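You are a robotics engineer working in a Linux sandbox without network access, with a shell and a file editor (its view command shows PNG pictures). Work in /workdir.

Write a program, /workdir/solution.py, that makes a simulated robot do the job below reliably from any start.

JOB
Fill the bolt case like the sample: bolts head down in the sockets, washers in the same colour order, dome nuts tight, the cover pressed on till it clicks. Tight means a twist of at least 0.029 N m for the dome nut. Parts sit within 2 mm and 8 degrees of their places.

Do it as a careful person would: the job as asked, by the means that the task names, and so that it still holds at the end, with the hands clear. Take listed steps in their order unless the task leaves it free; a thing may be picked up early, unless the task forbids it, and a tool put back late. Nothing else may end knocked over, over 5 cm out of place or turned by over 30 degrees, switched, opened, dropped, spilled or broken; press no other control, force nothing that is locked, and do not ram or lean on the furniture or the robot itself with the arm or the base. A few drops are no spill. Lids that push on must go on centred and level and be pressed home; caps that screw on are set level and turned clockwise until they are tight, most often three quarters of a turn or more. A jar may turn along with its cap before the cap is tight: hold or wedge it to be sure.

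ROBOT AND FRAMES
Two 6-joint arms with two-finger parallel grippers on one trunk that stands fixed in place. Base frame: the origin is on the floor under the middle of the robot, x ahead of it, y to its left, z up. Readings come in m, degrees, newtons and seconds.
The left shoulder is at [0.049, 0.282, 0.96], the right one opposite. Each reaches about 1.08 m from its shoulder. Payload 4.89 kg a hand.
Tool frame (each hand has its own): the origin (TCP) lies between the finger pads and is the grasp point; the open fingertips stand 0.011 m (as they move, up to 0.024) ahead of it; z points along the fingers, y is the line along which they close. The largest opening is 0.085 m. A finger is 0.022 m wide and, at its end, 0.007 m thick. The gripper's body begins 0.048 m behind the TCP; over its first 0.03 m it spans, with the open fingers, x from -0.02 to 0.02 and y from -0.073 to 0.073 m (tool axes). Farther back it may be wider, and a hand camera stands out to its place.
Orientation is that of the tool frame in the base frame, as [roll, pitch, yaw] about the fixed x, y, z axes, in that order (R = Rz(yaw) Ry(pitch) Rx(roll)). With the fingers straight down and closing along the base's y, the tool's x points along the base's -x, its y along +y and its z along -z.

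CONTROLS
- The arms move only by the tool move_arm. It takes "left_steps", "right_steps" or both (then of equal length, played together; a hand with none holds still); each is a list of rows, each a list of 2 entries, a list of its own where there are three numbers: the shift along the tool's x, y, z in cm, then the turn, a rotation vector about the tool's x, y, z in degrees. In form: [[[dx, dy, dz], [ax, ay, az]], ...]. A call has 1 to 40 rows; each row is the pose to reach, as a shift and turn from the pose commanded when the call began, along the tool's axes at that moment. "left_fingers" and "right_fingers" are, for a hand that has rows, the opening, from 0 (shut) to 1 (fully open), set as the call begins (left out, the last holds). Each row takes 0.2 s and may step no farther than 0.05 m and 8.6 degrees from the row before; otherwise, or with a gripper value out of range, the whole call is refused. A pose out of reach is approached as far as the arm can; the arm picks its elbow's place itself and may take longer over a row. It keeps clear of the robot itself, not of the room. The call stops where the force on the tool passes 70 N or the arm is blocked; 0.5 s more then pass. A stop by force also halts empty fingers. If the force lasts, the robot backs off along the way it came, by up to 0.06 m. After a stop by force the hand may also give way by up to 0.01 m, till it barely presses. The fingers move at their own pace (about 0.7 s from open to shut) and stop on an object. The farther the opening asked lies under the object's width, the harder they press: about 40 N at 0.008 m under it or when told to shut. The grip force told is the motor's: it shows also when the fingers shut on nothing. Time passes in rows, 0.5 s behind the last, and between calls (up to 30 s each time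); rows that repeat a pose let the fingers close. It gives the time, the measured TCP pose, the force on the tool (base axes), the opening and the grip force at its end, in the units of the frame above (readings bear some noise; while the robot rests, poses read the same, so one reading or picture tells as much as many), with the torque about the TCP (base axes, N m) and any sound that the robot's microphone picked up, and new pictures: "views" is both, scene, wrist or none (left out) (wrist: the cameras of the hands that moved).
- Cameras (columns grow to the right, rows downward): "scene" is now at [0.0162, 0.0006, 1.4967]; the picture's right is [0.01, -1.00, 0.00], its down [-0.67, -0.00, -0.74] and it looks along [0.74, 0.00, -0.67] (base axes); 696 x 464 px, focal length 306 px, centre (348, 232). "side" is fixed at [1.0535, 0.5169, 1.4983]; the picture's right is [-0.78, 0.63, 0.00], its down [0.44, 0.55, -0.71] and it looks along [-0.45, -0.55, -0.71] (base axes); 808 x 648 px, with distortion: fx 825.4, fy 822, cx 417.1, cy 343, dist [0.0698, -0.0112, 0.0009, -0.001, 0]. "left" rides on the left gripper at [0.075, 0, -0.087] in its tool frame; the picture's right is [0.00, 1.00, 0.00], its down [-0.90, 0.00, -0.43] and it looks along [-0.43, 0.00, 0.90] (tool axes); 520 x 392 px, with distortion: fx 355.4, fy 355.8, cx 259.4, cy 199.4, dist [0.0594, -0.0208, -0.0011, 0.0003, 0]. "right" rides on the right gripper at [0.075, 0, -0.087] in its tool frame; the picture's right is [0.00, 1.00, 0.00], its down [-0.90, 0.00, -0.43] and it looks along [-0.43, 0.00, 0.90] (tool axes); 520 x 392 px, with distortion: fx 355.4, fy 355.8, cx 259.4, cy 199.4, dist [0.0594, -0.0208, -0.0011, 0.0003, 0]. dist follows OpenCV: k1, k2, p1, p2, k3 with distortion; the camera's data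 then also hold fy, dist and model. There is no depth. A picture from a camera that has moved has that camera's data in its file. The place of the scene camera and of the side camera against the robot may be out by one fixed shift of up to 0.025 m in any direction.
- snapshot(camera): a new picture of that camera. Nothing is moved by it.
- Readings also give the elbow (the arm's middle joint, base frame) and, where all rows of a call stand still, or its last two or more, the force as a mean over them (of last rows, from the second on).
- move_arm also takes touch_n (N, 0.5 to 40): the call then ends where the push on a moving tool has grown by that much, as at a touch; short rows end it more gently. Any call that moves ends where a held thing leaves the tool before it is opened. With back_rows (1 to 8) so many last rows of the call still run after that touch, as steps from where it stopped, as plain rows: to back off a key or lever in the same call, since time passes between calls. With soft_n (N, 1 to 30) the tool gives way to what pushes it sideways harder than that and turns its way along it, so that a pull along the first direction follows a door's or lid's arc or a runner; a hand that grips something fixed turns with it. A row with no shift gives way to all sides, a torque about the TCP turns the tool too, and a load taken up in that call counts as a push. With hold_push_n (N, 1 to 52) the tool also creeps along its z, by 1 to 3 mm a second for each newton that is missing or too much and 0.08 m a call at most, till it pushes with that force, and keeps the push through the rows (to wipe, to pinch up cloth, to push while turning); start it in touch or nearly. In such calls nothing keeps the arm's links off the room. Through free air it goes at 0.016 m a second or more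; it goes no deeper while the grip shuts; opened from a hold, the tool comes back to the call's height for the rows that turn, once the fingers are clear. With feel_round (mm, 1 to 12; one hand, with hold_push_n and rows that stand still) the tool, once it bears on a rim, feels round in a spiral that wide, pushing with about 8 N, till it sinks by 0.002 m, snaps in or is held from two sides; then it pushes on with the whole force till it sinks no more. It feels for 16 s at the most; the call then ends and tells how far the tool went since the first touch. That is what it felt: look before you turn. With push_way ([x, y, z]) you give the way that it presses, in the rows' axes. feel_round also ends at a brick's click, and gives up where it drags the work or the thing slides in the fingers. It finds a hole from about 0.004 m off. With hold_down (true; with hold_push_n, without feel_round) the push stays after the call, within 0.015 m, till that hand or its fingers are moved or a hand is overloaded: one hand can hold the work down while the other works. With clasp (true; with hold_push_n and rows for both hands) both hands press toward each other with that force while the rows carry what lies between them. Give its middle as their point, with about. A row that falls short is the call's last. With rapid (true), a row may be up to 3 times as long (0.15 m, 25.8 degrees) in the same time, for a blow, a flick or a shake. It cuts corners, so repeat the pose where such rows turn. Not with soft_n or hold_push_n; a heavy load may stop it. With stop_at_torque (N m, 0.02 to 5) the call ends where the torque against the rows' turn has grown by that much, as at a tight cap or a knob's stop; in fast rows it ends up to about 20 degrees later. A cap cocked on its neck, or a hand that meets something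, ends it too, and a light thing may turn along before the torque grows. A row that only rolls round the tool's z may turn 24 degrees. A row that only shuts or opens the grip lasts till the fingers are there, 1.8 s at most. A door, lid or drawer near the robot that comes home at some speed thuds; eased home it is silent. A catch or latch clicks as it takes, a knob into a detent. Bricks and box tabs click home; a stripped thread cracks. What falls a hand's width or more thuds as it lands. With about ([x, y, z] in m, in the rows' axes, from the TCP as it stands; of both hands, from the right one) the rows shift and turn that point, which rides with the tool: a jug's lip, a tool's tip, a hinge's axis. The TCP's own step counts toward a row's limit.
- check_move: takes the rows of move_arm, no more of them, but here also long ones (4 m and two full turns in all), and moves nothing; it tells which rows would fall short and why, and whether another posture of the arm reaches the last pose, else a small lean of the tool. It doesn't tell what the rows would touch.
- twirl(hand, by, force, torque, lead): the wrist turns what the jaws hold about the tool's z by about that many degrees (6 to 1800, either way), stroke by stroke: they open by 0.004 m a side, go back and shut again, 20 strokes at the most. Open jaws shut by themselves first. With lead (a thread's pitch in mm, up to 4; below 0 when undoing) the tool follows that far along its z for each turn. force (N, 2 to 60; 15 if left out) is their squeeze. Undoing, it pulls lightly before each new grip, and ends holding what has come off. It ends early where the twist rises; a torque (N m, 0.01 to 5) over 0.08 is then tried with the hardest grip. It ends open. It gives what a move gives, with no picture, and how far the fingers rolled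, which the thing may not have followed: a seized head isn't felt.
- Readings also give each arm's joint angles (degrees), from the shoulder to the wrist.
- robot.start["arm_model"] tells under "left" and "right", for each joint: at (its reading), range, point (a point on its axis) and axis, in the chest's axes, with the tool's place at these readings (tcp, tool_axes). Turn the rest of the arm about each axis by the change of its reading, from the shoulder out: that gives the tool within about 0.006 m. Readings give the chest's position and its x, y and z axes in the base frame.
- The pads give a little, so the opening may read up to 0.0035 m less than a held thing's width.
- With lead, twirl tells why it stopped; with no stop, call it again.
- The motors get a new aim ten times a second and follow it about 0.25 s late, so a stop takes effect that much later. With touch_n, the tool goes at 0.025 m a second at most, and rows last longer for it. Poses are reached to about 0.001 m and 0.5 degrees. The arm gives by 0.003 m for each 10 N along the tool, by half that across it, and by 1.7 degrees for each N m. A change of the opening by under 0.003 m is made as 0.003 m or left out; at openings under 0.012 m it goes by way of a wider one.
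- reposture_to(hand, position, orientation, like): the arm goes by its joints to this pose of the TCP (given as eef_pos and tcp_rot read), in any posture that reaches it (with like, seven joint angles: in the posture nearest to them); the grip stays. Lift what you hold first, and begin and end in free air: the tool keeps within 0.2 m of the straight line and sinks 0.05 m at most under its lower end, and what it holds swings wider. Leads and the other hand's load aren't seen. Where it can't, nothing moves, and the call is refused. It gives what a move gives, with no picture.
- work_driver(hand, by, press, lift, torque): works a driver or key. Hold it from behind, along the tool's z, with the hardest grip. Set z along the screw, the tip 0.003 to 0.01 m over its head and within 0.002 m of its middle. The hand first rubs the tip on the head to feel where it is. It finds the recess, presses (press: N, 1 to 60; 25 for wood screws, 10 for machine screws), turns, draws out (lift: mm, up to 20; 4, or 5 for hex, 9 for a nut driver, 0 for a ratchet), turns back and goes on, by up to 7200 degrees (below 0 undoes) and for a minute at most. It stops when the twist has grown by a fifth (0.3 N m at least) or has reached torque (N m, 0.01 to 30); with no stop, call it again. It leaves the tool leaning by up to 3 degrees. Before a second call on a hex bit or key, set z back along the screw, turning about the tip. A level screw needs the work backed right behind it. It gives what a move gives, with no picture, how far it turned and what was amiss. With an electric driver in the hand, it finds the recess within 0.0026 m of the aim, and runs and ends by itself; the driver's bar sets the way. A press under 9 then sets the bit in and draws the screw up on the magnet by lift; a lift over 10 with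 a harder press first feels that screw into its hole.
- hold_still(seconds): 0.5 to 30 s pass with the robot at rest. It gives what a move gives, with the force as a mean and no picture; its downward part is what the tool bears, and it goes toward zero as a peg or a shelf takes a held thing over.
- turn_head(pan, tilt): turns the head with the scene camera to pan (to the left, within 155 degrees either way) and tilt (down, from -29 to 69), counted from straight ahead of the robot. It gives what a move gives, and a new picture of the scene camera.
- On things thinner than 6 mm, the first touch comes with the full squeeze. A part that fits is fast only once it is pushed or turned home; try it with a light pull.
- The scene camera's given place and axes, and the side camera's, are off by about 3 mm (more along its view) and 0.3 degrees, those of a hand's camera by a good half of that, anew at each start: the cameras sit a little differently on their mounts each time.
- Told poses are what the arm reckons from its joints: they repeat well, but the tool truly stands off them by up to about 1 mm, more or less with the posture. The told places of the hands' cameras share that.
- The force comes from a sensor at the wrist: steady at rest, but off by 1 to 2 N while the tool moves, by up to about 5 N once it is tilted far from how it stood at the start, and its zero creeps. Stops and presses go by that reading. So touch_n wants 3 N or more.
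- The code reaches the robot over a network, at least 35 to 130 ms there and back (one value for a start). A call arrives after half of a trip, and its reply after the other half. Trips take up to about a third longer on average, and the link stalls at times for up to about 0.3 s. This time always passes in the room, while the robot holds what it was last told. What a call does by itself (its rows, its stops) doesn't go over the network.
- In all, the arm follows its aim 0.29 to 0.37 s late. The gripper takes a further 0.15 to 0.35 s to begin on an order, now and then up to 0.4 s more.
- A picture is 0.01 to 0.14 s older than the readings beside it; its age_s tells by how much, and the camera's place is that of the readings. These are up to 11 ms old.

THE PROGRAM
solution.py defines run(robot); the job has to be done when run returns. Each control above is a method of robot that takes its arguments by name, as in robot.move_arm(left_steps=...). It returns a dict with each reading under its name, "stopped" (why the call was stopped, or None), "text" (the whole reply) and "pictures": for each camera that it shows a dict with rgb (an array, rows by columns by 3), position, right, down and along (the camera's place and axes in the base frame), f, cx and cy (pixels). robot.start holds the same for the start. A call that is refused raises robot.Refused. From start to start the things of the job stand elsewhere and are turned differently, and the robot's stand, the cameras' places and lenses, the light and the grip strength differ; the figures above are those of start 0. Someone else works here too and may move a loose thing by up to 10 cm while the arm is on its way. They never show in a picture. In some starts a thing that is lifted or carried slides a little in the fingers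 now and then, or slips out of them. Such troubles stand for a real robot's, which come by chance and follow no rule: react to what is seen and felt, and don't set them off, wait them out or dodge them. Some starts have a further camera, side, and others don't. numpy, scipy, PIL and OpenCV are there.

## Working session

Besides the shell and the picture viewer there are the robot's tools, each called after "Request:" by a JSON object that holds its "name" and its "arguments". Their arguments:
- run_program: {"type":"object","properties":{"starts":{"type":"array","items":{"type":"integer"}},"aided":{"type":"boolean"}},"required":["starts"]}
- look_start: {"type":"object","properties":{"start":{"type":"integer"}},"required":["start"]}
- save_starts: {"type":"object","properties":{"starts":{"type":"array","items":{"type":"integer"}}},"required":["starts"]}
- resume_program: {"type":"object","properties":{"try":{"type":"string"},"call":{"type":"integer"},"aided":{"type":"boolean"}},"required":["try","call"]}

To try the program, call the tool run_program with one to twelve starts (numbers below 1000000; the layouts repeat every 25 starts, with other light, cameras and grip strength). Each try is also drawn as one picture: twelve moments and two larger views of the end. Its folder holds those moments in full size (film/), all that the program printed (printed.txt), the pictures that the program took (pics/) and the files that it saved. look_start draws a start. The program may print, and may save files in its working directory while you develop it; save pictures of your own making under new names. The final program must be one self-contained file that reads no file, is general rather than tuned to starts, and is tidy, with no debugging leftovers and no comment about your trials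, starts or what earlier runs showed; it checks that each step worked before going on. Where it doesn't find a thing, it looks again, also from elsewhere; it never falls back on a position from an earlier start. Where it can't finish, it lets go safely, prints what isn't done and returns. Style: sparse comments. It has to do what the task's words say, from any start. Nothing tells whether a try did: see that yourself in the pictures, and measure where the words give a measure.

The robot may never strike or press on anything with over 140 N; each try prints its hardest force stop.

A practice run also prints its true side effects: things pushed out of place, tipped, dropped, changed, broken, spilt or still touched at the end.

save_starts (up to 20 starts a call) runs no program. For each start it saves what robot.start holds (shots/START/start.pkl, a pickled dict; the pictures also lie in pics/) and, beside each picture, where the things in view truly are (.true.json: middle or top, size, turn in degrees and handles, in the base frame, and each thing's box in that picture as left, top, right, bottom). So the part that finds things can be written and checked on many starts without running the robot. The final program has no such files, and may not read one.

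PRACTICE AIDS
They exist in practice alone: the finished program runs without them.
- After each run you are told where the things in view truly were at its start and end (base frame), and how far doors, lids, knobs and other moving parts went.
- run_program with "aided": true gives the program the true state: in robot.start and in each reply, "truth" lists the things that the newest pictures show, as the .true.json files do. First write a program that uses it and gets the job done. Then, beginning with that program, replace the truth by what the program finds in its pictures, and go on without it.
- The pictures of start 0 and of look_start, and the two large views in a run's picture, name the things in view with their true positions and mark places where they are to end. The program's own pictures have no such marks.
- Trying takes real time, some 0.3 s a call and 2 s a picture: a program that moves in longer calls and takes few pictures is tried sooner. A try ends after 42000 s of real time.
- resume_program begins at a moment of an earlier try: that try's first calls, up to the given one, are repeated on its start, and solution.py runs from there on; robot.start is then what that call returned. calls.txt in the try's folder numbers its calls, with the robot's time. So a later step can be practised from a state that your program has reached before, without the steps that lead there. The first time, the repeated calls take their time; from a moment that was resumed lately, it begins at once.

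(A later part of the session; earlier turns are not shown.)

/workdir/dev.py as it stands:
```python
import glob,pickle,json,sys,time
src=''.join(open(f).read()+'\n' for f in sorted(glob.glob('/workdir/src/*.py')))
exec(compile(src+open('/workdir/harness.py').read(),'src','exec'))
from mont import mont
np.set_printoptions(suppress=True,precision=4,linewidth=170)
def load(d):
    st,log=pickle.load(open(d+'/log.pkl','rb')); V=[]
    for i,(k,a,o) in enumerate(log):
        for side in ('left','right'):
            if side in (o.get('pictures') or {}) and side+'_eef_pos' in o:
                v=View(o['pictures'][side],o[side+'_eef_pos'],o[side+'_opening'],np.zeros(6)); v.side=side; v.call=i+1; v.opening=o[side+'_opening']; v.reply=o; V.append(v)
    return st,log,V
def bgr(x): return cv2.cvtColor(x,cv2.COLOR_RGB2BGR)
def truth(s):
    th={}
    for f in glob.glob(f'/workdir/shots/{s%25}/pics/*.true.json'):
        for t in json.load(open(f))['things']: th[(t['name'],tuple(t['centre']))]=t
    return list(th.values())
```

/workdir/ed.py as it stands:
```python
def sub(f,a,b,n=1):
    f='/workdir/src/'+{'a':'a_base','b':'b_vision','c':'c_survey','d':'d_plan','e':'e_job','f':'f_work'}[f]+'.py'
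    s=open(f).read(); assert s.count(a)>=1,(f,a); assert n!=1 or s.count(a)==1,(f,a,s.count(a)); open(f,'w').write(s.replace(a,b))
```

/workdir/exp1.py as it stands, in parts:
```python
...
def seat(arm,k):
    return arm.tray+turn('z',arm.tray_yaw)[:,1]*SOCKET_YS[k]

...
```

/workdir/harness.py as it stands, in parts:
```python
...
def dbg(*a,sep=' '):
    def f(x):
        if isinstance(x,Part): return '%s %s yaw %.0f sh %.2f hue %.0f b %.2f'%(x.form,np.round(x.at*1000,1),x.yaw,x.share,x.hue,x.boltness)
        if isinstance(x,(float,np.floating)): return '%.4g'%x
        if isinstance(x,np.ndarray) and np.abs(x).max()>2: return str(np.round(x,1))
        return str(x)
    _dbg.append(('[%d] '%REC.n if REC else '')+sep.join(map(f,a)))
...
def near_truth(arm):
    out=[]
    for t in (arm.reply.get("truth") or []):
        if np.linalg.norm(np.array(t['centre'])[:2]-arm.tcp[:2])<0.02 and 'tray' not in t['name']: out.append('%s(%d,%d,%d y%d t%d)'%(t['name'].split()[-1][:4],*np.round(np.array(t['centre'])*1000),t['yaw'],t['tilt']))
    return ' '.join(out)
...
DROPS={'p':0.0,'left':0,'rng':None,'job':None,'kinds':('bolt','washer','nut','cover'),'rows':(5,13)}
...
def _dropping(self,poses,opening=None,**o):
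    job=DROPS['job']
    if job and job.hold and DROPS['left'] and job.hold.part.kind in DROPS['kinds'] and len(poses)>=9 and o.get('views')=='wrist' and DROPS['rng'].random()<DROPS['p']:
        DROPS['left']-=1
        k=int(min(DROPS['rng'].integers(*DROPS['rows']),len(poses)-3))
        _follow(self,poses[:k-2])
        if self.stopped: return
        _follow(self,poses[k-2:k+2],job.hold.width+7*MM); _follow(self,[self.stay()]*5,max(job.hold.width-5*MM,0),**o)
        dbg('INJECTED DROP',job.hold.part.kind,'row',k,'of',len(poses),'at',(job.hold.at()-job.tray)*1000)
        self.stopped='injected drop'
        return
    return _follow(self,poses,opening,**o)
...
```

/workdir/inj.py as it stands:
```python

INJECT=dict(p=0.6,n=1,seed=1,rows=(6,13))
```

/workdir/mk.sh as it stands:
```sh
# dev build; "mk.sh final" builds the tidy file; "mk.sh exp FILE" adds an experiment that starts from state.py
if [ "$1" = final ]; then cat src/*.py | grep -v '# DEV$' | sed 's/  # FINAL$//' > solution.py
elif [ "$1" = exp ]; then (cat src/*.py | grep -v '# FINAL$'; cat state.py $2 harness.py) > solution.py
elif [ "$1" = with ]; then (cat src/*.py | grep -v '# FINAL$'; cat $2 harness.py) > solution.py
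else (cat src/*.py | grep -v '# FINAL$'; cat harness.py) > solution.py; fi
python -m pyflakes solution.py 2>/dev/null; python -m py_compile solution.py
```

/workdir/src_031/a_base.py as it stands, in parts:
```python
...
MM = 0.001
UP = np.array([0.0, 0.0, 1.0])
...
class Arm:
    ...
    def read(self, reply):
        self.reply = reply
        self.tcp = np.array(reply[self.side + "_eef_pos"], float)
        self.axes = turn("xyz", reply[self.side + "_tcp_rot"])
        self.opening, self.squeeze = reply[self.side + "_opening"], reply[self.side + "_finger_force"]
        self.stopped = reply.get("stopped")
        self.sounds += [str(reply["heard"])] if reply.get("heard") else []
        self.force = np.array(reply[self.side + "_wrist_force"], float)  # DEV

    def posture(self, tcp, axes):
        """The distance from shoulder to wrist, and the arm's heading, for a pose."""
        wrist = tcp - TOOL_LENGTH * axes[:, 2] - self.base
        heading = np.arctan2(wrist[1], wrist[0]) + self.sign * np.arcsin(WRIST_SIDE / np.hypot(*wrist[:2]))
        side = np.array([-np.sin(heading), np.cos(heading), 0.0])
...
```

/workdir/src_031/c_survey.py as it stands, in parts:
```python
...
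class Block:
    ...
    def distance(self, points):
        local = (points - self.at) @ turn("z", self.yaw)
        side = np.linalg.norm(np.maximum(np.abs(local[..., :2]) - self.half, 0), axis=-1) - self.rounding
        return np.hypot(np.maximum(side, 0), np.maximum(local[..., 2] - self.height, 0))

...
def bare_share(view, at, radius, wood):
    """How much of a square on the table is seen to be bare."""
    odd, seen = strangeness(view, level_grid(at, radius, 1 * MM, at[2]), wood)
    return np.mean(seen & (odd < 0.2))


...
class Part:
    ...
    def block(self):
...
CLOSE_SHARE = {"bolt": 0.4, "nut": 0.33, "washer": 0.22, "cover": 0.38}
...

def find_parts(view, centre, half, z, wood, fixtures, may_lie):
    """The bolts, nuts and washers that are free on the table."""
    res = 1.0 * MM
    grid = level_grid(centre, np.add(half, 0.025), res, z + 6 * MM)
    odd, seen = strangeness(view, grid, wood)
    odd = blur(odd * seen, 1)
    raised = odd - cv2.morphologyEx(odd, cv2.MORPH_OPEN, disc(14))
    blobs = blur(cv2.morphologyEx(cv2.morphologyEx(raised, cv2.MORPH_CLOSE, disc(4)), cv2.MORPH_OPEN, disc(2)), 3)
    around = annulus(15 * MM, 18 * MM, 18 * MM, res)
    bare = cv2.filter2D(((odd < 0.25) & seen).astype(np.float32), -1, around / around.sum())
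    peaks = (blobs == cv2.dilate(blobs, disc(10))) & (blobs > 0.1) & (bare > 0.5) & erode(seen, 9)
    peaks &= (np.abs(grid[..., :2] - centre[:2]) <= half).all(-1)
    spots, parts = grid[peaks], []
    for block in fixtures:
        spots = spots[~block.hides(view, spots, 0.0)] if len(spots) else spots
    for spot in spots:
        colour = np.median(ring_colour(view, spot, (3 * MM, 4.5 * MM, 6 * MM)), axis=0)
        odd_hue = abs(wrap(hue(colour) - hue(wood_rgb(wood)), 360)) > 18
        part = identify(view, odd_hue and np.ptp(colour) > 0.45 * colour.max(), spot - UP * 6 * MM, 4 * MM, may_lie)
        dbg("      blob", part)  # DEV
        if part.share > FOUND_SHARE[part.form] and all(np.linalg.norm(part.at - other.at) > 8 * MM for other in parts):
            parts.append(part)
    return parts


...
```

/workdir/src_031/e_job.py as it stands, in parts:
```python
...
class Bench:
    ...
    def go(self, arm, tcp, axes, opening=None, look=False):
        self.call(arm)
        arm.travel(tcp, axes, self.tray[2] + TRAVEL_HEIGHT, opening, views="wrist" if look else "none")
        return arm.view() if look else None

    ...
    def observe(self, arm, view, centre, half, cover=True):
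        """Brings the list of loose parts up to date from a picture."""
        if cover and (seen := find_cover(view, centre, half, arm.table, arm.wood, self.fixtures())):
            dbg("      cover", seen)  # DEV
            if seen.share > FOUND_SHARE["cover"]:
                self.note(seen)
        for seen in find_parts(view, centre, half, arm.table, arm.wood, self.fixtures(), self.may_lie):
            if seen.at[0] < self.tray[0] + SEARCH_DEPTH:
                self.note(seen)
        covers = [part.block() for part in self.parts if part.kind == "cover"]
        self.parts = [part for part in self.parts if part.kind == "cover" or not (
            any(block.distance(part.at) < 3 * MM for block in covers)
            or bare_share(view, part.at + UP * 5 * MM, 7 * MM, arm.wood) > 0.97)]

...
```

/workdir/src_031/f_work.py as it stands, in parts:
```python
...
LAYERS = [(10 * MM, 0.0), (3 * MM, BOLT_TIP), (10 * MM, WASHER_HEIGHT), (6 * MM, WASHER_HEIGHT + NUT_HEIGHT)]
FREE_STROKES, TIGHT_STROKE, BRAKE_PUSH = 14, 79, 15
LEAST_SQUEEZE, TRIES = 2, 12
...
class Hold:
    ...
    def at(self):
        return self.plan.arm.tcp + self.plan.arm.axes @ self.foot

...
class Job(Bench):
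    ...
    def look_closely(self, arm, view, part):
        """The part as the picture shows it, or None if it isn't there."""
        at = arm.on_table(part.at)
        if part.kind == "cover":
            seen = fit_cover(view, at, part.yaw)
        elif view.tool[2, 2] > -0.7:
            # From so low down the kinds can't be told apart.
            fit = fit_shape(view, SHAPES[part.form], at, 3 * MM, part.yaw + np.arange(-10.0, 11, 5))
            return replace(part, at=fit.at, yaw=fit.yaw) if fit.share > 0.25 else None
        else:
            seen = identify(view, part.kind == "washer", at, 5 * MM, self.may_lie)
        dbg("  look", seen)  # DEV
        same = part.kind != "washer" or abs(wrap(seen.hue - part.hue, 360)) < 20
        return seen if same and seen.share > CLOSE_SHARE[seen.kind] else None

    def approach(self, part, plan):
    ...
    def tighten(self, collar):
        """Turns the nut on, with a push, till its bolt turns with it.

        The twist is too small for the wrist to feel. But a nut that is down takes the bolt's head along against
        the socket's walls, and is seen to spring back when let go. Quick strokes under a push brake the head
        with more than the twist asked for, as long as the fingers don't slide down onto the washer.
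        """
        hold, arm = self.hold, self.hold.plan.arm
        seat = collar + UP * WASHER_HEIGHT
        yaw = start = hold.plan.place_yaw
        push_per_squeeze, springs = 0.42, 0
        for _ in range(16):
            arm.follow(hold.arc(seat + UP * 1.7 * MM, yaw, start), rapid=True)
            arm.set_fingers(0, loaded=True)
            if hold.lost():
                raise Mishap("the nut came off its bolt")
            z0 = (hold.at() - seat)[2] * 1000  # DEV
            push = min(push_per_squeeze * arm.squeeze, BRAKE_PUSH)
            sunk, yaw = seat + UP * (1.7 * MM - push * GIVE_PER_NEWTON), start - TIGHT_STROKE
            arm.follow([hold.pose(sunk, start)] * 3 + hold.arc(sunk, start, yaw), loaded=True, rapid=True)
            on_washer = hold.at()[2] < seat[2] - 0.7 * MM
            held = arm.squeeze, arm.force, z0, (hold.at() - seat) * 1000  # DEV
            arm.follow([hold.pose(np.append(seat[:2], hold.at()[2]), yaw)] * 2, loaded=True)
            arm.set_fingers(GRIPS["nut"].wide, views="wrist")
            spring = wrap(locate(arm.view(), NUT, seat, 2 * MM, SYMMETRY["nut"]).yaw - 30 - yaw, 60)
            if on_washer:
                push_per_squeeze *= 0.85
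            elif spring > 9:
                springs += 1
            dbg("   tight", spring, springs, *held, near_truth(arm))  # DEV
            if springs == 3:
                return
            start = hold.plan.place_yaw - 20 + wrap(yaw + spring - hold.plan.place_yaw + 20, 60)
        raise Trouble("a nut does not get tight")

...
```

```bash
cd /workdir && grep -E "pick nut|touch.*nut" runs/030_start18/debug.txt | tail -4 | cut -c1-150; cat > t18.py <<'E'
import re,sys
def totals(d,yaws):
    pl=[];last=None;n=0
    for l in open(d+'/debug.txt'):
        if 'pick nut' in l: last=float(l.split()[-1]); lean=l.split()[-3]; n=0
        if ' tight ' in l: g=re.findall(r'-?\d+\.?\d*(?:e-?\d+)?',l.split('tight')[1])[2]; n+=1
        if 'nut top' in l: pl.append((last,lean,g,n,float(l.split()[3])))
    print(d,' '.join('%d(l%s g%s n%d h%.1f)'%((p+30-y-3-1790)%60+1790,l,g,n,h) for (p,l,g,n,h),y in zip(pl,yaws)))
if __name__=='__main__':
    for s,y in {23:(33,90,-73,13),24:(-97,-10,154,37),25:(-102,-88,-150,148),26:(134,25,14,-31),27:(-77,-152,-30,16),28:(171,171,64,-114),29:(-69,111,-132,-175),30:(33,151,62,-74),31:(24,19,-159,-26),32:(55,-145,-141,-83),33:(-102,-94,149,-137),34:(106,-77,18,104)}.items(): totals('runs/031_start%d'%s,y)
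E
python t18.py
```

```text
[569] pick nut [809.7  77.2 798.5] yaw 89 sh 0.87 hue 0 b -0.35 right 27.59 2 5 -60.56 45
[578]   touch True [-0.1  0.1 11.3] [-0.8  0.2  2.4] bolt(899,-86,821 y150 t0) wash(900,-86,820 y121 t0) nut(899,-86,834 y-165 t0)
[643] pick nut [ 779.8 -201.3  799.6] yaw 293 sh 0.73 hue 0 b -0.19 right 26.88 4 10 22.56 75
[654] pick nut [1064.7  177.9  798.5] yaw 40 sh 0.54 hue 0 b -0.03 left 87.19 7.5 35 9.882 -15
runs/031_start23 1824(l0 g43.3 n4 h18.1) 1827(l0 g43.1 n4 h18.0) 1825(l0 g42.8 n4 h17.9) 1829(l0 g42.8 n4 h18.2)
runs/031_start24 1819(l0 g22.6 n4 h18.2) 1822(l0 g23.5 n4 h18.1) 1823(l0 g22.3 n5 h18.1) 1820(l0 g23.2 n4 h18.1)
runs/031_start25 1824(l0 g29 n4 h18.6) 1825(l0 g29.3 n4 h18.4) 1827(l0 g29 n5 h18.8) 1829(l0 g29.1 n4 h18.6)
runs/031_start26 1828(l0 g44.3 n4 h18.3) 1832(l0 g43.2 n5 h18.4) 1828(l0 g43.2 n4 h18.3) 1828(l0 g44 n4 h18.4)
runs/031_start27 1829(l0 g41.4 n4 h18.6) 1829(l0 g41.6 n5 h18.2) 1827(l0 g42 n4 h18.0) 1826(l0 g41.7 n4 h18.2)
runs/031_start28 1821(l0 g21.5 n4 h18.5) 1821(l0 g21.5 n4 h18.6) 1823(l15 g21.5 n5 h18.4) 1821(l0 g21.8 n4 h18.4)
runs/031_start29 1821(l0 g24.5 n4 h18.5) 1821(l0 g24.3 n4 h18.4) 1824(l10 g25 n4 h18.4) 1822(l15 g24.6 n4 h18.2)
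runs/031_start30 1824(l0 g30.3 n4 h18.2) 1826(l0 g30.9 n4 h18.3) 1825(l0 g31.1 n4 h18.6) 1826(l0 g30.3 n4 h18.6)
runs/031_start31 1818(l0 g24.2 n4 h18.4) 1823(l0 g23.8 n4 h18.2) 1821(l0 g23.9 n4 h18.2) 1823(l0 g23.3 n4 h18.1)
runs/031_start32 1817(l0 g20.8 n4 h18.4) 1822(l0 g20.5 n4 h18.5) 1818(l0 g20.9 n4 h18.4) 1820(l0 g19.9 n4 h18.3)
runs/031_start33 1824(l0 g35.8 n4 h18.2) 1831(l0 g35.4 n5 h18.3) 1828(l0 g35.9 n5 h18.1) 1829(l0 g35.9 n5 h18.2)
runs/031_start34 1826(l0 g30.8 n4 h18.5) 1829(l0 g30.6 n5 h18.4) 1824(l0 g30.7 n4 h18.3) 1828(l0 g30.2 n5 h18.2)
```

```bash
cd /workdir && ls | tr '\n' ' '; cat t7.py | head -30; python - <<'E'
import pickle,numpy as np
st,log=pickle.load(open('runs/031_start32/log.pkl','rb'))
import re
c=[int(re.match(r'\[(\d+)',l)[1]) for l in open('runs/031_start32/debug.txt') if ' tight ' in l]
for k in c[:4]:
    for i in range(k-4,k):
        _,a,o=log[i]; s='left' if 'left_steps' in a else 'right'
        print(i+1,len(a[s+'_steps']),o[s+'_moment'],o[s+'_wrist_force'])
print(log[c[2]-2][2]['text'])
E
```

```text
__pycache__ ba0.py ba1.py corr0_left.pkl corr0_right.pkl dev.py e1.py ed.py exp.py exp1.py exp2.py exp3.py exp4.py exp5.py exp6.py exp_old.py g.sh harness.py inj.py lib0.py mk.sh mkresume.py mont.py pairs.pkl pics runs shots solution.py src src_018 src_023 src_026 src_027 src_030 src_031 st.py start0 state.py state_1_207.py summ.py t1.py t10.py t11.py t12.py t13.py t14.py t15.py t16.py t17.py t18.py t2.py t3.py t4.py t5.py t6.py t7.py t8.py t9.py v vis0.py z0.py z1.py z2.py z3.py z4.py z5.py from dev import *
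st,log=pickle.load(open(sys.argv[1]+'/log.pkl','rb'))
a,b=int(sys.argv[2]),int(sys.argv[3]); name=sys.argv[4]
for i in range(a-1,min(b,len(log))):
    k,args,o=log[i]
    s='left' if 'left_steps' in args else 'right'
    print(i+1,k,len(args.get(s+'_steps',[])),s,'t%.1f'%o['clock'],o[s+'_eef_pos'],o[s+'_tcp_rot'],o[s+'_opening'],o[s+'_finger_force'],o[s+'_wrist_force'],(o.get('stopped') or '')[:60],o.get('heard') or '',[(t['centre'],t['yaw'],t['tilt']) for t in o.get('truth') or [] if name in t['name']])
206 5 [0.01, -0.02, 0.0] [0.1, 0.1, 0.1]
207 7 [0.04, -0.04, 0.01] [-1.6, 0.2, 3.8]
208 2 [-0.02, -0.01, 0.0] [0.3, -0.9, 0.6]
209 5 [0.0, -0.01, 0.0] [0.1, 0.0, 0.4]
211 5 [0.06, 0.0, 0.0] [0.2, -0.3, -0.2]
212 7 [0.02, 0.01, 0.03] [-1.4, -0.1, 5.4]
213 2 [0.03, -0.01, 0.01] [0.1, -0.3, 0.8]
214 5 [-0.01, -0.03, -0.01] [0.0, 0.2, 0.4]
216 5 [0.07, 0.09, 0.0] [0.9, -0.3, -0.1]
217 7 [0.07, 0.04, 0.03] [-1.4, 0.3, 7.3]
218 2 [0.02, 0.01, 0.01] [-0.2, 0.1, 0.9]
219 5 [0.06, -0.02, 0.0] [0.1, -0.3, -0.2]
221 5 [-0.05, 0.01, 0.0] [0.3, 0.5, 0.4]
222 7 [0.05, 0.12, 0.03] [-1.0, -0.9, 6.7]
223 2 [-0.05, 0.06, 0.02] [0.5, -2.2, 0.4]
224 5 [0.04, 0.07, 0.01] [0.7, -0.2, 0.1]
clock: 654.1
left_eef_pos: [0.7998, -0.0617, 0.85]
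left_tcp_rot: [179.9, 0.0, 71.7]
left_wrist_force: [-0.2, 0.1, 0.9]
left_moment: [0.02, 0.01, 0.01]
left_opening: 0.0099
left_finger_force: 21.0
left_joint angles: [24.3, 64.5, 0.0, 33.0, 97.6, 90.0, -84.0]
left_elbow: [0.4069, 0.2553, 1.143]
right_eef_pos: [0.5404, -0.4202, 1.0615]
right_tcp_rot: [-179.8, 0.1, -180.0]
right_wrist_force: [-0.2, -0.9, 0.0]
right_moment: [0.12, -0.03, -0.02]
right_opening: 0.0851
right_finger_force: 0.1
right_joint angles: [-16.1, -3.0, 0.0, 105.0, 102.1, 90.2, -16.1]
right_elbow: [0.0402, -0.4068, 1.3838]
left joints allow a turn about the tool's z of: [90.0, -260.0]
chest position: [-0.0002, -0.0, 0.96]
chest axes: [[1.0, 0.0, 0.0], [0.0, 1.0, 0.0], [0.0, 0.0, 1.0]]
head pan, tilt: [-3.5, 36.8]
```

```bash
cd /workdir && cat > t19.py <<'E'
import pickle,numpy as np,re,sys
for d in sys.argv[1:]:
    st,log=pickle.load(open(d+'/log.pkl','rb')); out=[];cur=[];allv=[]
    for l in open(d+'/debug.txt'):
        if ' tight ' in l:
            k=int(re.match(r'\[(\d+)',l)[1]); _,a,o=log[k-3]; s='left' if 'left_steps' in a else 'right'
            z=(log[k-4][2][s+'_moment'][2]+log[k-1][2][s+'_moment'][2])/2; g=o[s+'_finger_force']
            cur.append('%2.0f/%2.0f'%((o[s+'_moment'][2]-z)*1000,o[s+'_wrist_force'][2]-log[k-1][2][s+'_wrist_force'][2]))
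            if len(cur)>1: allv.append(o[s+'_moment'][2]-z)
        if 'nut top' in l: out.append(' '.join(cur[1:])); cur=[]
    print(d[-7:],'g%.0f mean %.0f |'%(g,np.mean(allv)*1000),' | '.join(out))
E
python t19.py runs/031_start*
```

```text
start23 g43 mean 48 | 65/12 45/12 30/13 | 70/12 20/12 45/12 | 60/12 35/12 55/10 | 55/13 55/13 45/12
start24 g23 mean 36 | 40/ 7 30/ 7 45/ 7 | 40/ 7 65/ 6 40/ 8 | 30/ 7 35/ 9 40/ 9 20/ 7 | 30/ 8 25/ 6 30/ 7
start25 g29 mean 38 | 50/ 9 30/ 7 30/ 9 | 55/11 35/ 8 45/ 9 | 40/ 9 25/10 35/10 30/ 9 | 55/ 9 15/ 8 55/11
start26 g44 mean 52 | 40/14 50/13 40/12 | 50/14 65/13 55/13 85/13 | 45/13 50/12 65/14 | 60/12 30/12 40/12
start27 g42 mean 54 | 55/12 65/11 55/13 | 45/12 40/12 65/12 40/12 | 95/12 65/11 45/11 | 60/11 50/12 25/12
start28 g22 mean 32 | 35/ 5 40/ 8 35/ 7 | 30/ 6 25/ 8 55/ 7 | 15/ 7 30/10 25/ 7 35/ 7 | 35/ 5 20/ 7 35/ 7
start29 g25 mean 36 | 25/ 7 45/ 8 20/ 8 | 45/ 7 30/ 9 40/ 7 | 30/ 8 50/10 15/ 9 | 25/ 8 45/ 8 60/10
start30 g30 mean 45 | 40/ 8 45/ 9 55/ 9 | 45/11 50/10 40/10 | 70/10 20/ 9 55/10 | 35/10 40/10 50/10
start31 g23 mean 39 | 15/ 8 45/ 8 45/ 8 | 55/10 35/ 7 35/ 8 | 55/ 9 25/ 7 40/ 7 | 45/ 8 40/ 8 35/ 8
start32 g20 mean 31 | 35/ 5 30/ 8 25/ 7 | 35/ 6 45/ 6 40/ 7 | 25/ 7 30/ 6 25/ 7 | 35/ 7 35/ 7 15/ 6
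start33 g36 mean 51 | 55/11 25/10 45/10 | 55/11 40/11 65/12 60/12 | 60/11 45/11 55/11 70/12 | 50/12 40/11 50/11 55/11
start34 g30 mean 38 | 30/ 9 40/ 9 45/ 8 | 40/10 30/12 40/11 -15/11 | 50/10 35/ 9 45/10 | 40/11 45/10 50/11 55/11
```

```bash
cd /workdir && cat > t19.py <<'E'
import pickle,numpy as np,re,sys
from scipy.spatial.transform import Rotation as R
for d in sys.argv[1:]:
    st,log=pickle.load(open(d+'/log.pkl','rb')); out=[];cur=[];allv=[];zs=[]
    for l in open(d+'/debug.txt'):
        if 'pick nut' in l: lean=float(l.split()[-3]); aside=float(l.split()[-4])
        if ' tight ' in l:
            k=int(re.match(r'\[(\d+)',l)[1]); _,a,o=log[k-3]; s='left' if 'left_steps' in a else 'right'; z=log[k-1][2]
            v=re.findall(r'-?\d+\.?\d*(?:e-?\d+)?',l.split('tight')[1])
            r=R.from_euler('xyz',o[s+'_tcp_rot'],degrees=True).apply([aside/1000,0,.023])
            F=np.subtract(o[s+'_wrist_force'],z[s+'_wrist_force']); M=np.subtract(o[s+'_moment'],z[s+'_moment'])-np.cross(r,F)
            g=o[s+'_finger_force']; zs.append(z[s+'_moment'][2])
            cur.append('%2.0f/%.0f%s'%(M[2]*1000,F[2],'w' if float(v[9])<-.7 else '' if float(v[0])>9 else 'n'))
            if len(cur)>1: allv.append(M[2])
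        if 'nut top' in l: out.append('l%d '%lean+' '.join(cur[1:])); cur=[]
    print(d[-7:],'g%.0f mean %.0f sd %.0f z %.0f|'%(g,np.mean(allv)*1000,np.std(allv)*1000,np.std(np.diff(zs))*707),' | '.join(out))
E
python t19.py runs/031_start{24,28,29,31,32} runs/030_start3
```

```text
start24 g23 mean 33 sd 10 z 7| l0 40/7 30/7 50/7 | l0 40/7 50/6 30/8 | l0 30/7 30/9n 40/9 20/7 | l0 30/8 20/6 20/7
start28 g22 mean 31 sd 10 z 9| l0 30/5 40/8 40/7 | l0 30/6 30/8 50/7 | l15 19/7  9/10n 29/7 29/7 | l0 40/5 20/7 40/7
start29 g25 mean 33 sd 15 z 6| l0 20/7 40/8 20/8 | l0 50/7 30/9 50/7 | l10 30/8 40/10  0/9 | l15 22/8 43/8 54/10
start31 g23 mean 38 sd 10 z 7| l0 20/8 40/8 50/8 | l0 50/10 30/7 30/8 | l0 40/9 20/7n 40/7 | l0 50/8 40/8 40/8
start32 g20 mean 32 sd 7 z 7| l0 40/5 30/8 20/7 | l0 40/6 30/6 40/7 | l0 30/7 30/6 30/7 | l0 40/7 30/7 20/6
_start3 g32 mean 42 sd 12 z 20| l0 40/9 20/8 50/8 | l20 53/10 52/8 30/10 | l0 30/10 60/12 40/10
```

```bash
cd /workdir && cat > e1.py <<'E'
from ed import sub
sub('a','''        self.force = np.array(reply[self.side + "_wrist_force"], float)  # DEV
''','''        self.force = np.array(reply[self.side + "_wrist_force"], float)

    def twist_about(self, point):
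        """The torque on the tool about the upright through a point."""
        return (self.reply[self.side + "_moment"] + np.cross(self.tcp - point, self.force))[2]
''')
sub('f','FREE_STROKES, TIGHT_STROKE, BRAKE_PUSH = 14, 79, 15','TIGHT, FREE_STROKES, TIGHT_STROKE, BRAKE_PUSH = 0.029, 14, 79, 15')
sub('f','''        """Turns the nut on, with a push, till its bolt turns with it.

        The twist is too small for the wrist to feel. But a nut that is down takes the bolt's head along against
        the socket's walls, and is seen to spring back when let go. Quick strokes under a push brake the head
        with more than the twist asked for, as long as the fingers don't slide down onto the washer.
        """''','''        """Turns the nut on, with a push that brakes the bolt's head, till three strokes have shown it tight.

        The wrist reads so small a twist only roughly. So a stroke counts only if the nut is also seen to spring
        back with its bolt when let go, and if the fingers have not slid down onto the washer.
        """''')
sub('f','''        push_per_squeeze, springs = 0.42, 0
        for _ in range(16):''','''        push_per_squeeze, shown = 0.42, 0
        for _ in range(20):''')
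sub('f','''            on_washer = hold.at()[2] < seat[2] - 0.7 * MM
''','''            twist, on_washer = arm.twist_about(seat), hold.at()[2] < seat[2] - 0.7 * MM
''')
sub('f','''                springs += 1
            dbg("   tight", spring, springs, *held, near_truth(arm))  # DEV
            if springs == 3:''','''                push_per_squeeze *= 1.06
                shown += twist - arm.twist_about(seat) > TIGHT
            dbg("   tight", spring, shown, *held, near_truth(arm))  # DEV
            if shown == 3:''')
sub('f','''        return seen if same and seen.share > CLOSE_SHARE[seen.kind] else None
''','''        there = seen.share > CLOSE_SHARE[seen.kind] and not is_gone(view, seen, arm.wood)
        return seen if same and there else None
''')
sub('c','''def find_parts(view,''','''def is_gone(view, part, wood):
    return part.kind != "cover" and bare_share(view, part.at + UP * 5 * MM, 7 * MM, wood) > 0.97


def find_parts(view,''')
sub('e','''        self.parts = [part for part in self.parts if part.kind == "cover" or not (
            any(block.distance(part.at) < 3 * MM for block in covers)
            or bare_share(view, part.at + UP * 5 * MM, 7 * MM, arm.wood) > 0.97)]''','''        self.parts = [part for part in self.parts if part.kind == "cover" or not (
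            any(block.distance(part.at) < 3 * MM for block in covers) or is_gone(view, part, arm.wood))]''')
E
python e1.py; grep -n "8[67].\.. *-[78][0-9]\." runs/031_start34/debug.txt | cut -c1-120 | tail; cat z4.py
```

```text
14:[4]       blob bolt [876.4 -78.4 798.4] yaw -10 sh 0.86 hue 0 b 0.21
17:[5]       blob bolt [876.5 -78.6 798.4] yaw 3 sh 0.85 hue 0 b 0.22
65:bolt [876.5 -78.6 798.4] yaw 3 sh 0.86 hue 0 b 0.43
102:[81] pick bolt [876.5 -78.6 798.4] yaw 3 sh 0.86 hue 0 b 0.43 right 9.385 2 5 63.28 30.03
103:[83]   look bolt [876.1 -76.8 799.2] yaw 52 sh 0.76 hue 0 b 0.23
104:[83]       blob bolt [876.1 -76.8 799.2] yaw 51 sh 0.76 hue 0 b 0.23
107:[87] pick bolt [876.1 -76.8 799.2] yaw 52 sh 0.86 hue 0 b 0.23 right 10.19 2 5 66.56 45.03
108:[88]   look lying nut [871.2 -80.4 799.2] yaw 88 sh 0.36 hue 0 b -0.07
from dev import *
ims=[]
for a in sys.argv[1:]:
    d,c=a.split(':'); st,log,V=load(glob.glob('runs/'+d)[0])
    for c in c.split(','):
        v=[v for v in V if v.call==int(c)][0]; im=bgr(v.rgb).copy()
        cv2.putText(im,d+' '+c,(5,20),0,0.6,(0,255,255),2); ims.append(im)
        print(d,c,[(t['centre'],t['yaw']) for t in v.reply.get('truth',[]) if 'cover' in t['name']])
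    del log,V
mont(ims,3 if len(ims)>4 else 2,'v/a.png',1)
```

```bash
cd /workdir && python - <<'E'
s=open('/workdir/harness.py').read()
s=s.replace("DROPS['rng'].random()<DROPS['p']","DROPS['rng'].random()<DROPS.get('p_'+job.hold.part.kind,DROPS['p'])")
open('/workdir/harness.py','w').write(s)
E
echo "
INJECT=dict(p=0.2,p_cover=0.8,n=1,seed=2,rows=(6,15))" > inj.py; sh mk.sh with inj.py; rm -f runs/029*/log.pkl
```

```text
(no output)
```

Request:
{"name": "run_program", "arguments": {"starts": [1,2,4,5,6,8,9,10], "aided": true}}

```text
start 1: the program ran to its end; ended at 824 s after 273 calls; force stops 0; side effects: none; picture: runs/032_start1/film.png
truly, at the start (base frame, m): short plate bolt middle [0.837, 0.061, 0.808], turned -94.0 degrees; blue trim washer middle [0.915, 0.105, 0.803], turned -131.0 degrees; short plate bolt middle [0.683, 0.088, 0.808], turned 82.0 degrees; red trim washer middle [0.756, 0.052, 0.803], turned -7.0 degrees; short plate bolt middle [0.71, 0.164, 0.808], turned -148.0 degrees; purple trim washer middle [0.897, 0.038, 0.803], turned -68.0 degrees; short plate bolt middle [0.878, 0.077, 0.808], turned 40.0 degrees; green trim washer middle [0.744, 0.117, 0.803], turned -45.0 degrees; dome nut middle [0.762, -0.336, 0.806], turned -81.0 degrees; dome nut middle [0.87, -0.277, 0.806], turned 122.0 degrees; dome nut middle [0.832, -0.253, 0.806], turned 130.0 degrees; dome nut middle [0.766, -0.246, 0.806], turned -117.0 degrees; clear case cover middle [0.691, -0.128, 0.817], turned 79.0 degrees; bolt case tray middle [0.8, -0.105, 0.81], turned -90.0 degrees
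truly, at the end (base frame, m): short plate bolt middle [0.8, -0.124, 0.821], turned -88.0 degrees; blue trim washer middle [0.915, 0.105, 0.803], turned -131.0 degrees; short plate bolt middle [0.798, -0.16, 0.822], turned 86.0 degrees; red trim washer middle [0.756, 0.052, 0.803], turned -7.0 degrees; short plate bolt middle [0.8, -0.048, 0.821], turned -151.0 degrees; purple trim washer middle [0.897, 0.038, 0.803], turned -68.0 degrees; short plate bolt middle [0.8, -0.086, 0.821], turned 150.0 degrees; green trim washer middle [0.844, -0.19, 0.803], turned -49.0 degrees; dome nut middle [0.762, -0.336, 0.806], turned -81.0 degrees; dome nut middle [0.87, -0.277, 0.806], turned 122.0 degrees; dome nut middle [0.832, -0.253, 0.806], turned 130.0 degrees; dome nut middle [0.766, -0.246, 0.806], turned -117.0 degrees; clear case cover middle [0.84, 0.155, 0.817], turned 78.0 degrees
truly, parts that move: parcel scale tare button slides from 0 (shut) to 2 (open) mm: -0 at the start, -0 to -0 on the way, -0 at the end
Stopped: socket 1 doesn't look ready for its washer. Not done: washer 1, washer 2, washer 3, washer 4, nut 1, nut 2, nut 3, nut 4, set the cover on, press the cover home.

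start 2: the program ran to its end; ended at 1053 s after 312 calls; force stops 0; side effects: none; picture: runs/032_start2/film.png
truly, at the start (base frame, m): short plate bolt middle [0.833, 0.203, 0.808], turned 121.0 degrees; blue trim washer middle [0.746, 0.175, 0.803], turned 81.0 degrees; short plate bolt middle [0.677, 0.217, 0.808], turned 168.0 degrees; red trim washer middle [0.695, -0.213, 0.803], turned 168.0 degrees; short plate bolt middle [0.893, 0.197, 0.808], turned -120.0 degrees; purple trim washer middle [0.687, 0.132, 0.803], turned -166.0 degrees; short plate bolt middle [0.901, -0.162, 0.808], turned 154.0 degrees; green trim washer middle [0.793, 0.284, 0.803], turned -128.0 degrees; dome nut middle [0.737, -0.167, 0.806], turned 64.0 degrees; dome nut middle [0.869, -0.235, 0.806], turned 37.0 degrees; dome nut middle [0.768, -0.229, 0.806], turned 64.0 degrees; dome nut middle [0.866, -0.133, 0.806], turned 162.0 degrees; clear case cover middle [0.708, -0.029, 0.817], turned -93.0 degrees; bolt case tray middle [0.8, -0.005, 0.81], turned -90.0 degrees; finished sample middle [0.895, -0.005, 0.834], turned -90.0 degrees
truly, at the end (base frame, m): short plate bolt middle [0.8, 0.014, 0.821], turned 90.0 degrees; blue trim washer middle [0.797, 0.141, 0.803], turned -97.0 degrees; short plate bolt middle [0.801, -0.062, 0.821], turned 150.0 degrees; red trim washer middle [0.8, 0.013, 0.82], turned -177.0 degrees; short plate bolt middle [0.8, -0.024, 0.821], turned -150.0 degrees; purple trim washer middle [0.8, -0.024, 0.82], turned -143.0 degrees; short plate bolt middle [0.8, 0.049, 0.822], turned -27.0 degrees; green trim washer middle [0.801, -0.062, 0.82], turned -144.0 degrees; dome nut middle [0.737, -0.167, 0.806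], turned 64.0 degrees; dome nut middle [0.869, -0.235, 0.806], turned 37.0 degrees; dome nut middle [0.768, -0.229, 0.806], turned 64.0 degrees; dome nut middle [0.866, -0.133, 0.806], turned 162.0 degrees; clear case cover middle [0.707, -0.029, 0.817], turned -92.0 degrees
truly, parts that move: parcel scale tare button slides from 0 (shut) to 2 (open) mm: -0 at the start, -0 to -0 on the way, -0 at the end
Stopped: socket 4 doesn't look ready for its washer. Not done: washer 4, nut 1, nut 2, nut 3, nut 4, set the cover on, press the cover home.

start 4: the program ran to its end; ended at 667 s after 246 calls; force stops 0; side effects: none; picture: runs/032_start4/film.png
truly, at the start (base frame, m): short plate bolt middle [0.892, 0.211, 0.808], turned -103.0 degrees; blue trim washer middle [0.888, 0.352, 0.803], turned -178.0 degrees; short plate bolt middle [0.728, 0.299, 0.808], turned 174.0 degrees; red trim washer middle [0.766, 0.322, 0.803], turned -28.0 degrees; short plate bolt middle [0.92, 0.26, 0.808], turned -75.0 degrees; purple trim washer middle [0.792, 0.252, 0.803], turned -44.0 degrees; short plate bolt middle [0.789, 0.2, 0.808], turned -64.0 degrees; green trim washer middle [0.73, 0.155, 0.803], turned 19.0 degrees; dome nut middle [0.848, -0.118, 0.806], turned -47.0 degrees; dome nut middle [0.809, -0.136, 0.806], turned -10.0 degrees; dome nut middle [0.77, 0.152, 0.806], turned 79.0 degrees; dome nut middle [0.927, 0.191, 0.806], turned -146.0 degrees; clear case cover middle [0.755, 0.023, 0.817], turned -100.0 degrees
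truly, at the end (base frame, m): short plate bolt middle [0.849, 0.101, 0.821], turned -30.0 degrees; blue trim washer middle [0.849, 0.101, 0.82], turned 166.0 degrees; short plate bolt middle [0.85, -0.012, 0.821], turned 151.0 degrees; red trim washer middle [0.85, 0.064, 0.82], turned -43.0 degrees; short plate bolt middle [0.849, 0.063, 0.821], turned -91.0 degrees; purple trim washer middle [0.85, 0.026, 0.82], turned -58.0 degrees; short plate bolt middle [0.85, 0.025, 0.821], turned -31.0 degrees; green trim washer middle [0.85, -0.013, 0.82], turned 20.0 degrees; dome nut middle [0.848, -0.118, 0.806], turned -47.0 degrees; dome nut middle [0.809, -0.136, 0.806], turned -10.0 degrees; dome nut middle [0.908, 0.015, 0.805], turned 1.0 degrees; dome nut middle [0.927, 0.191, 0.806], turned -146.0 degrees; clear case cover middle [0.755, 0.023, 0.817], turned -100.0 degrees
truly, parts that move: parcel scale tare button slides from 0 (shut) to 2 (open) mm: -0 at the start, -0 to -0 on the way, -0 at the end; navy box lid turns from 0 (shut) to 150 (open) degrees: -0 at the start, -0 to -0 on the way, -0 at the end
Stopped: the grip missed the nut. Not done: nut 1, nut 2, nut 3, nut 4, set the cover on, press the cover home.

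start 5: the program ran to its end; ended at 832 s after 348 calls; force stops 0; side effects: none; picture: runs/032_start5/film.png
truly, at the start (base frame, m): short plate bolt middle [0.923, -0.121, 0.808], turned 96.0 degrees; blue trim washer middle [0.793, 0.222, 0.803], turned 159.0 degrees; short plate bolt middle [0.813, 0.153, 0.808], turned 24.0 degrees; red trim washer middle [0.79, -0.139, 0.803], turned 139.0 degrees; short plate bolt middle [0.859, 0.271, 0.808], turned 46.0 degrees; purple trim washer middle [0.908, 0.162, 0.803], turned 172.0 degrees; short plate bolt middle [0.727, 0.108, 0.808], turned -37.0 degrees; green trim washer middle [0.95, 0.16, 0.803], turned 29.0 degrees; dome nut middle [0.923, -0.237, 0.806], turned -69.0 degrees; dome nut middle [0.779, -0.199, 0.806], turned 170.0 degrees; dome nut middle [0.794, 0.12, 0.806], turned -144.0 degrees; dome nut middle [0.751, -0.163, 0.806], turned 76.0 degrees; clear case cover middle [0.747, -0.011, 0.817], turned -90.0 degrees
truly, at the end (base frame, m): short plate bolt middle [0.846, 0.054, 0.822], turned 38.0 degrees; blue trim washer middle [0.731, 0.103, 0.803], turned 156.0 degrees; short plate bolt middle [0.85, 0.013, 0.821], turned 30.0 degrees; red trim washer middle [0.85, 0.014, 0.82], turned 139.0 degrees; short plate bolt middle [0.85, -0.024, 0.821], turned 30.0 degrees; purple trim washer middle [0.85, -0.025, 0.82], turned 171.0 degrees; short plate bolt middle [0.85, -0.063, 0.821], turned -89.0 degrees; green trim washer middle [0.85, -0.063, 0.82], turned 28.0 degrees; dome nut middle [0.923, -0.237, 0.806], turned -69.0 degrees; dome nut middle [0.779, -0.199, 0.806], turned 170.0 degrees; dome nut middle [0.794, 0.12, 0.806], turned -144.0 degrees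; dome nut middle [0.751, -0.163, 0.806], turned 76.0 degrees; clear case cover middle [0.747, -0.011, 0.817], turned -90.0 degrees
truly, parts that move: parcel scale tare button slides from 0 (shut) to 2 (open) mm: -0 at the start, -0 to -0 on the way, -0 at the end
Stopped: socket 4 doesn't look ready for its washer. Not done: washer 4, nut 1, nut 2, nut 3, nut 4, set the cover on, press the cover home.

start 6: the program ran to its end; ended at 1786 s after 670 calls; force stops 0; side effects: none; picture: runs/032_start6/film.png
truly, at the start (base frame, m): short plate bolt middle [0.665, 0.003, 0.808], turned 46.0 degrees; blue trim washer middle [0.77, 0.162, 0.803], turned -53.0 degrees; short plate bolt middle [0.877, 0.123, 0.808], turned 130.0 degrees; red trim washer middle [0.725, 0.141, 0.803], turned 71.0 degrees; short plate bolt middle [0.673, 0.154, 0.808], turned 154.0 degrees; purple trim washer middle [0.814, 0.139, 0.803], turned 48.0 degrees; short plate bolt middle [0.922, 0.118, 0.808], turned 60.0 degrees; green trim washer middle [0.889, 0.081, 0.803], turned 105.0 degrees; dome nut middle [0.765, -0.254, 0.806], turned 137.0 degrees; dome nut middle [0.717, -0.248, 0.806], turned -3.0 degrees; dome nut middle [0.907, -0.284, 0.806], turned 137.0 degrees; dome nut middle [0.718, -0.278, 0.806], turned 122.0 degrees; clear case cover middle [0.703, -0.119, 0.817], turned -96.0 degrees
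truly, at the end (base frame, m): short plate bolt middle [0.8, -0.113, 0.821], turned -90.0 degrees; blue trim washer middle [0.8, 0.001, 0.82], turned 129.0 degrees; short plate bolt middle [0.8, -0.037, 0.821], turned -151.0 degrees; red trim washer middle [0.8, -0.036, 0.82], turned 170.0 degrees; short plate bolt middle [0.8, -0.075, 0.821], turned -30.0 degrees; purple trim washer middle [0.8, -0.075, 0.82], turned -153.0 degrees; short plate bolt middle [0.8, 0.001, 0.821], turned -90.0 degrees; green trim washer middle [0.8, -0.112, 0.82], turned -11.0 degrees; dome nut middle [0.8, -0.037, 0.829], turned 177.0 degrees; dome nut middle [0.8, -0.075, 0.829], turned 179.0 degrees; dome nut middle [0.8, -0.113, 0.829], turned 19.0 degrees; dome nut middle [0.8, 0.001, 0.829], turned 46.0 degrees; clear case cover middle [0.8, -0.056, 0.824], turned -90.0 degrees
truly, parts that move: parcel scale tare button slides from 0 (shut) to 2 (open) mm: -0 at the start, -0 to -0 on the way, -0 at the end
The case is filled and closed.

start 8: the program ran to its end; ended at 1573 s after 552 calls; force stops 0; side effects: none; picture: runs/032_start8/film.png
truly, at the start (base frame, m): short plate bolt middle [0.964, 0.217, 0.808], turned -83.0 degrees; blue trim washer middle [0.801, 0.184, 0.803], turned -160.0 degrees; short plate bolt middle [0.711, -0.018, 0.808], turned 64.0 degrees; red trim washer middle [0.882, 0.297, 0.803], turned 141.0 degrees; short plate bolt middle [0.927, -0.129, 0.808], turned -20.0 degrees; purple trim washer middle [0.731, 0.149, 0.803], turned 107.0 degrees; short plate bolt middle [0.769, 0.265, 0.808], turned 36.0 degrees; green trim washer middle [0.885, 0.207, 0.803], turned -62.0 degrees; dome nut middle [0.821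, -0.198, 0.806], turned 85.0 degrees; dome nut middle [0.778, 0.112, 0.806], turned -8.0 degrees; dome nut middle [0.901, -0.176, 0.806], turned -8.0 degrees; dome nut middle [0.754, -0.241, 0.806], turned 35.0 degrees; clear case cover middle [0.767, -0.005, 0.817], turned -85.0 degrees
truly, at the end (base frame, m): short plate bolt middle [0.85, -0.024, 0.821], turned 147.0 degrees; blue trim washer middle [0.85, 0.053, 0.82], turned 17.0 degrees; short plate bolt middle [0.85, -0.062, 0.821], turned -34.0 degrees; red trim washer middle [0.85, 0.015, 0.82], turned 9.0 degrees; short plate bolt middle [0.85, 0.014, 0.821], turned 147.0 degrees; purple trim washer middle [0.85, -0.024, 0.82], turned -38.0 degrees; short plate bolt middle [0.85, 0.052, 0.821], turned 27.0 degrees; green trim washer middle [0.85, -0.062, 0.82], turned 160.0 degrees; dome nut middle [0.85, -0.024, 0.829], turned -31.0 degrees; dome nut middle [0.85, 0.014, 0.829], turned -164.0 degrees; dome nut middle [0.85, 0.052, 0.829], turned -120.0 degrees; dome nut middle [0.85, -0.062, 0.829], turned -106.0 degrees; clear case cover middle [0.85, -0.005, 0.824], turned -90.0 degrees
truly, parts that move: parcel scale tare button slides from 0 (shut) to 2 (open) mm: -0 at the start, -0 to -0 on the way, -0 at the end; navy box lid turns from 0 (shut) to 150 (open) degrees: -0 at the start, -0 to -0 on the way, -0 at the end
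The case is filled and closed.

start 9: the program ran to its end; ended at 1375 s after 439 calls; force stops 0; side effects: sets nut0 on the floor; picture: runs/032_start9/film.png
truly, at the start (base frame, m): short plate bolt middle [0.801, 0.28, 0.808], turned -32.0 degrees; blue trim washer middle [0.738, 0.274, 0.803], turned -91.0 degrees; short plate bolt middle [0.833, 0.352, 0.808], turned 41.0 degrees; red trim washer middle [0.883, 0.162, 0.803], turned -177.0 degrees; short plate bolt middle [0.855, 0.21, 0.808], turned -26.0 degrees; purple trim washer middle [0.904, 0.247, 0.803], turned 0.0 degrees; short plate bolt middle [0.876, -0.076, 0.808], turned 111.0 degrees; green trim washer middle [0.817, 0.197, 0.803], turned 178.0 degrees; dome nut middle [0.695, -0.05, 0.806], turned -147.0 degrees; dome nut middle [0.791, -0.089, 0.806], turned 172.0 degrees; dome nut middle [0.7, -0.084, 0.806], turned 119.0 degrees; dome nut middle [0.681, -0.143, 0.806], turned -118.0 degrees; clear case cover middle [0.703, 0.076, 0.817], turned 69.0 degrees; bolt case tray middle [0.8, 0.045, 0.81], turned -90.0 degrees
truly, at the end (base frame, m): short plate bolt middle [0.8, 0.026, 0.821], turned 147.0 degrees; blue trim washer middle [0.799, 0.102, 0.82], turned -106.0 degrees; short plate bolt middle [0.8, 0.064, 0.821], turned -153.0 degrees; red trim washer middle [0.799, 0.065, 0.82], turned 82.0 degrees; short plate bolt middle [0.8, -0.012, 0.821], turned -153.0 degrees; purple trim washer middle [0.8, 0.027, 0.82], turned 163.0 degrees; short plate bolt middle [0.799, 0.102, 0.821], turned 89.0 degrees; green trim washer middle [0.799, -0.012, 0.82], turned 57.0 degrees; dome nut middle [0.392, 0.137, 0.005], turned 169.0 degrees; dome nut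 middle [0.8, 0.064, 0.829], turned -44.0 degrees; dome nut middle [0.8, 0.026, 0.829], turned -78.0 degrees; dome nut middle [0.8, -0.012, 0.829], turned 105.0 degrees; clear case cover middle [0.698, 0.077, 0.817], turned 69.0 degrees
truly, parts that move: parcel scale tare button slides from 0 (shut) to 2 (open) mm: -0 at the start, -0 to -0 on the way, -0 at the end; navy box lid turns from 0 (shut) to 150 (open) degrees: -0 at the start, -0 to -0 on the way, -0 at the end
Stopped: the part was not found. Not done: nut 4, set the cover on, press the cover home.

start 10: the program ran to its end; ended at 1342 s after 502 calls; force stops 0; side effects: none; picture: runs/032_start10/film.png
truly, at the start (base frame, m): short plate bolt middle [0.817, 0.185, 0.808], turned 120.0 degrees; blue trim washer middle [0.749, 0.212, 0.803], turned 38.0 degrees; short plate bolt middle [0.796, 0.27, 0.808], turned 62.0 degrees; red trim washer middle [0.743, 0.254, 0.803], turned 18.0 degrees; short plate bolt middle [0.82, 0.238, 0.808], turned 21.0 degrees; purple trim washer middle [0.746, 0.307, 0.803], turned -140.0 degrees; short plate bolt middle [0.864, -0.079, 0.808], turned 35.0 degrees; green trim washer middle [0.864, 0.243, 0.803], turned -15.0 degrees; dome nut middle [0.758, -0.123, 0.806], turned -11.0 degrees; dome nut middle [0.909, -0.109, 0.806], turned -113.0 degrees; dome nut middle [0.874, 0.168, 0.806], turned -13.0 degrees; dome nut middle [0.673, -0.143, 0.806], turned -59.0 degrees; clear case cover middle [0.703, 0.043, 0.817], turned -84.0 degrees; bolt case tray middle [0.8, 0.045, 0.81], turned -90.0 degrees; finished sample middle [0.895, 0.045, 0.834], turned -90.0 degrees; ink pad middle [1.03, -0.135, 0.808], turned -90.0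 degrees
truly, at the end (base frame, m): short plate bolt middle [0.8, 0.064, 0.821], turned -34.0 degrees; blue trim washer middle [0.8, 0.102, 0.82], turned -150.0 degrees; short plate bolt middle [0.8, -0.012, 0.821], turned -92.0 degrees; red trim washer middle [0.8, 0.064, 0.82], turned -124.0 degrees; short plate bolt middle [0.8, 0.026, 0.821], turned -92.0 degrees; purple trim washer middle [0.8, 0.026, 0.82], turned 82.0 degrees; short plate bolt middle [0.8, 0.102, 0.821], turned -92.0 degrees; green trim washer middle [0.8, -0.012, 0.82], turned -148.0 degrees; dome nut middle [0.8, 0.026, 0.829], turned -149.0 degrees; dome nut middle [0.8, 0.064, 0.829], turned 102.0 degrees; dome nut middle [0.8, 0.102, 0.829], turned -139.0 degrees; dome nut middle [0.8, -0.012, 0.829], turned 167.0 degrees; clear case cover middle [0.8, 0.045, 0.824], turned -90.0 degrees
truly, parts that move: parcel scale tare button slides from 0 (shut) to 2 (open) mm: -0 at the start, -0 to -0 on the way, -0 at the end
The case is filled and closed.
```

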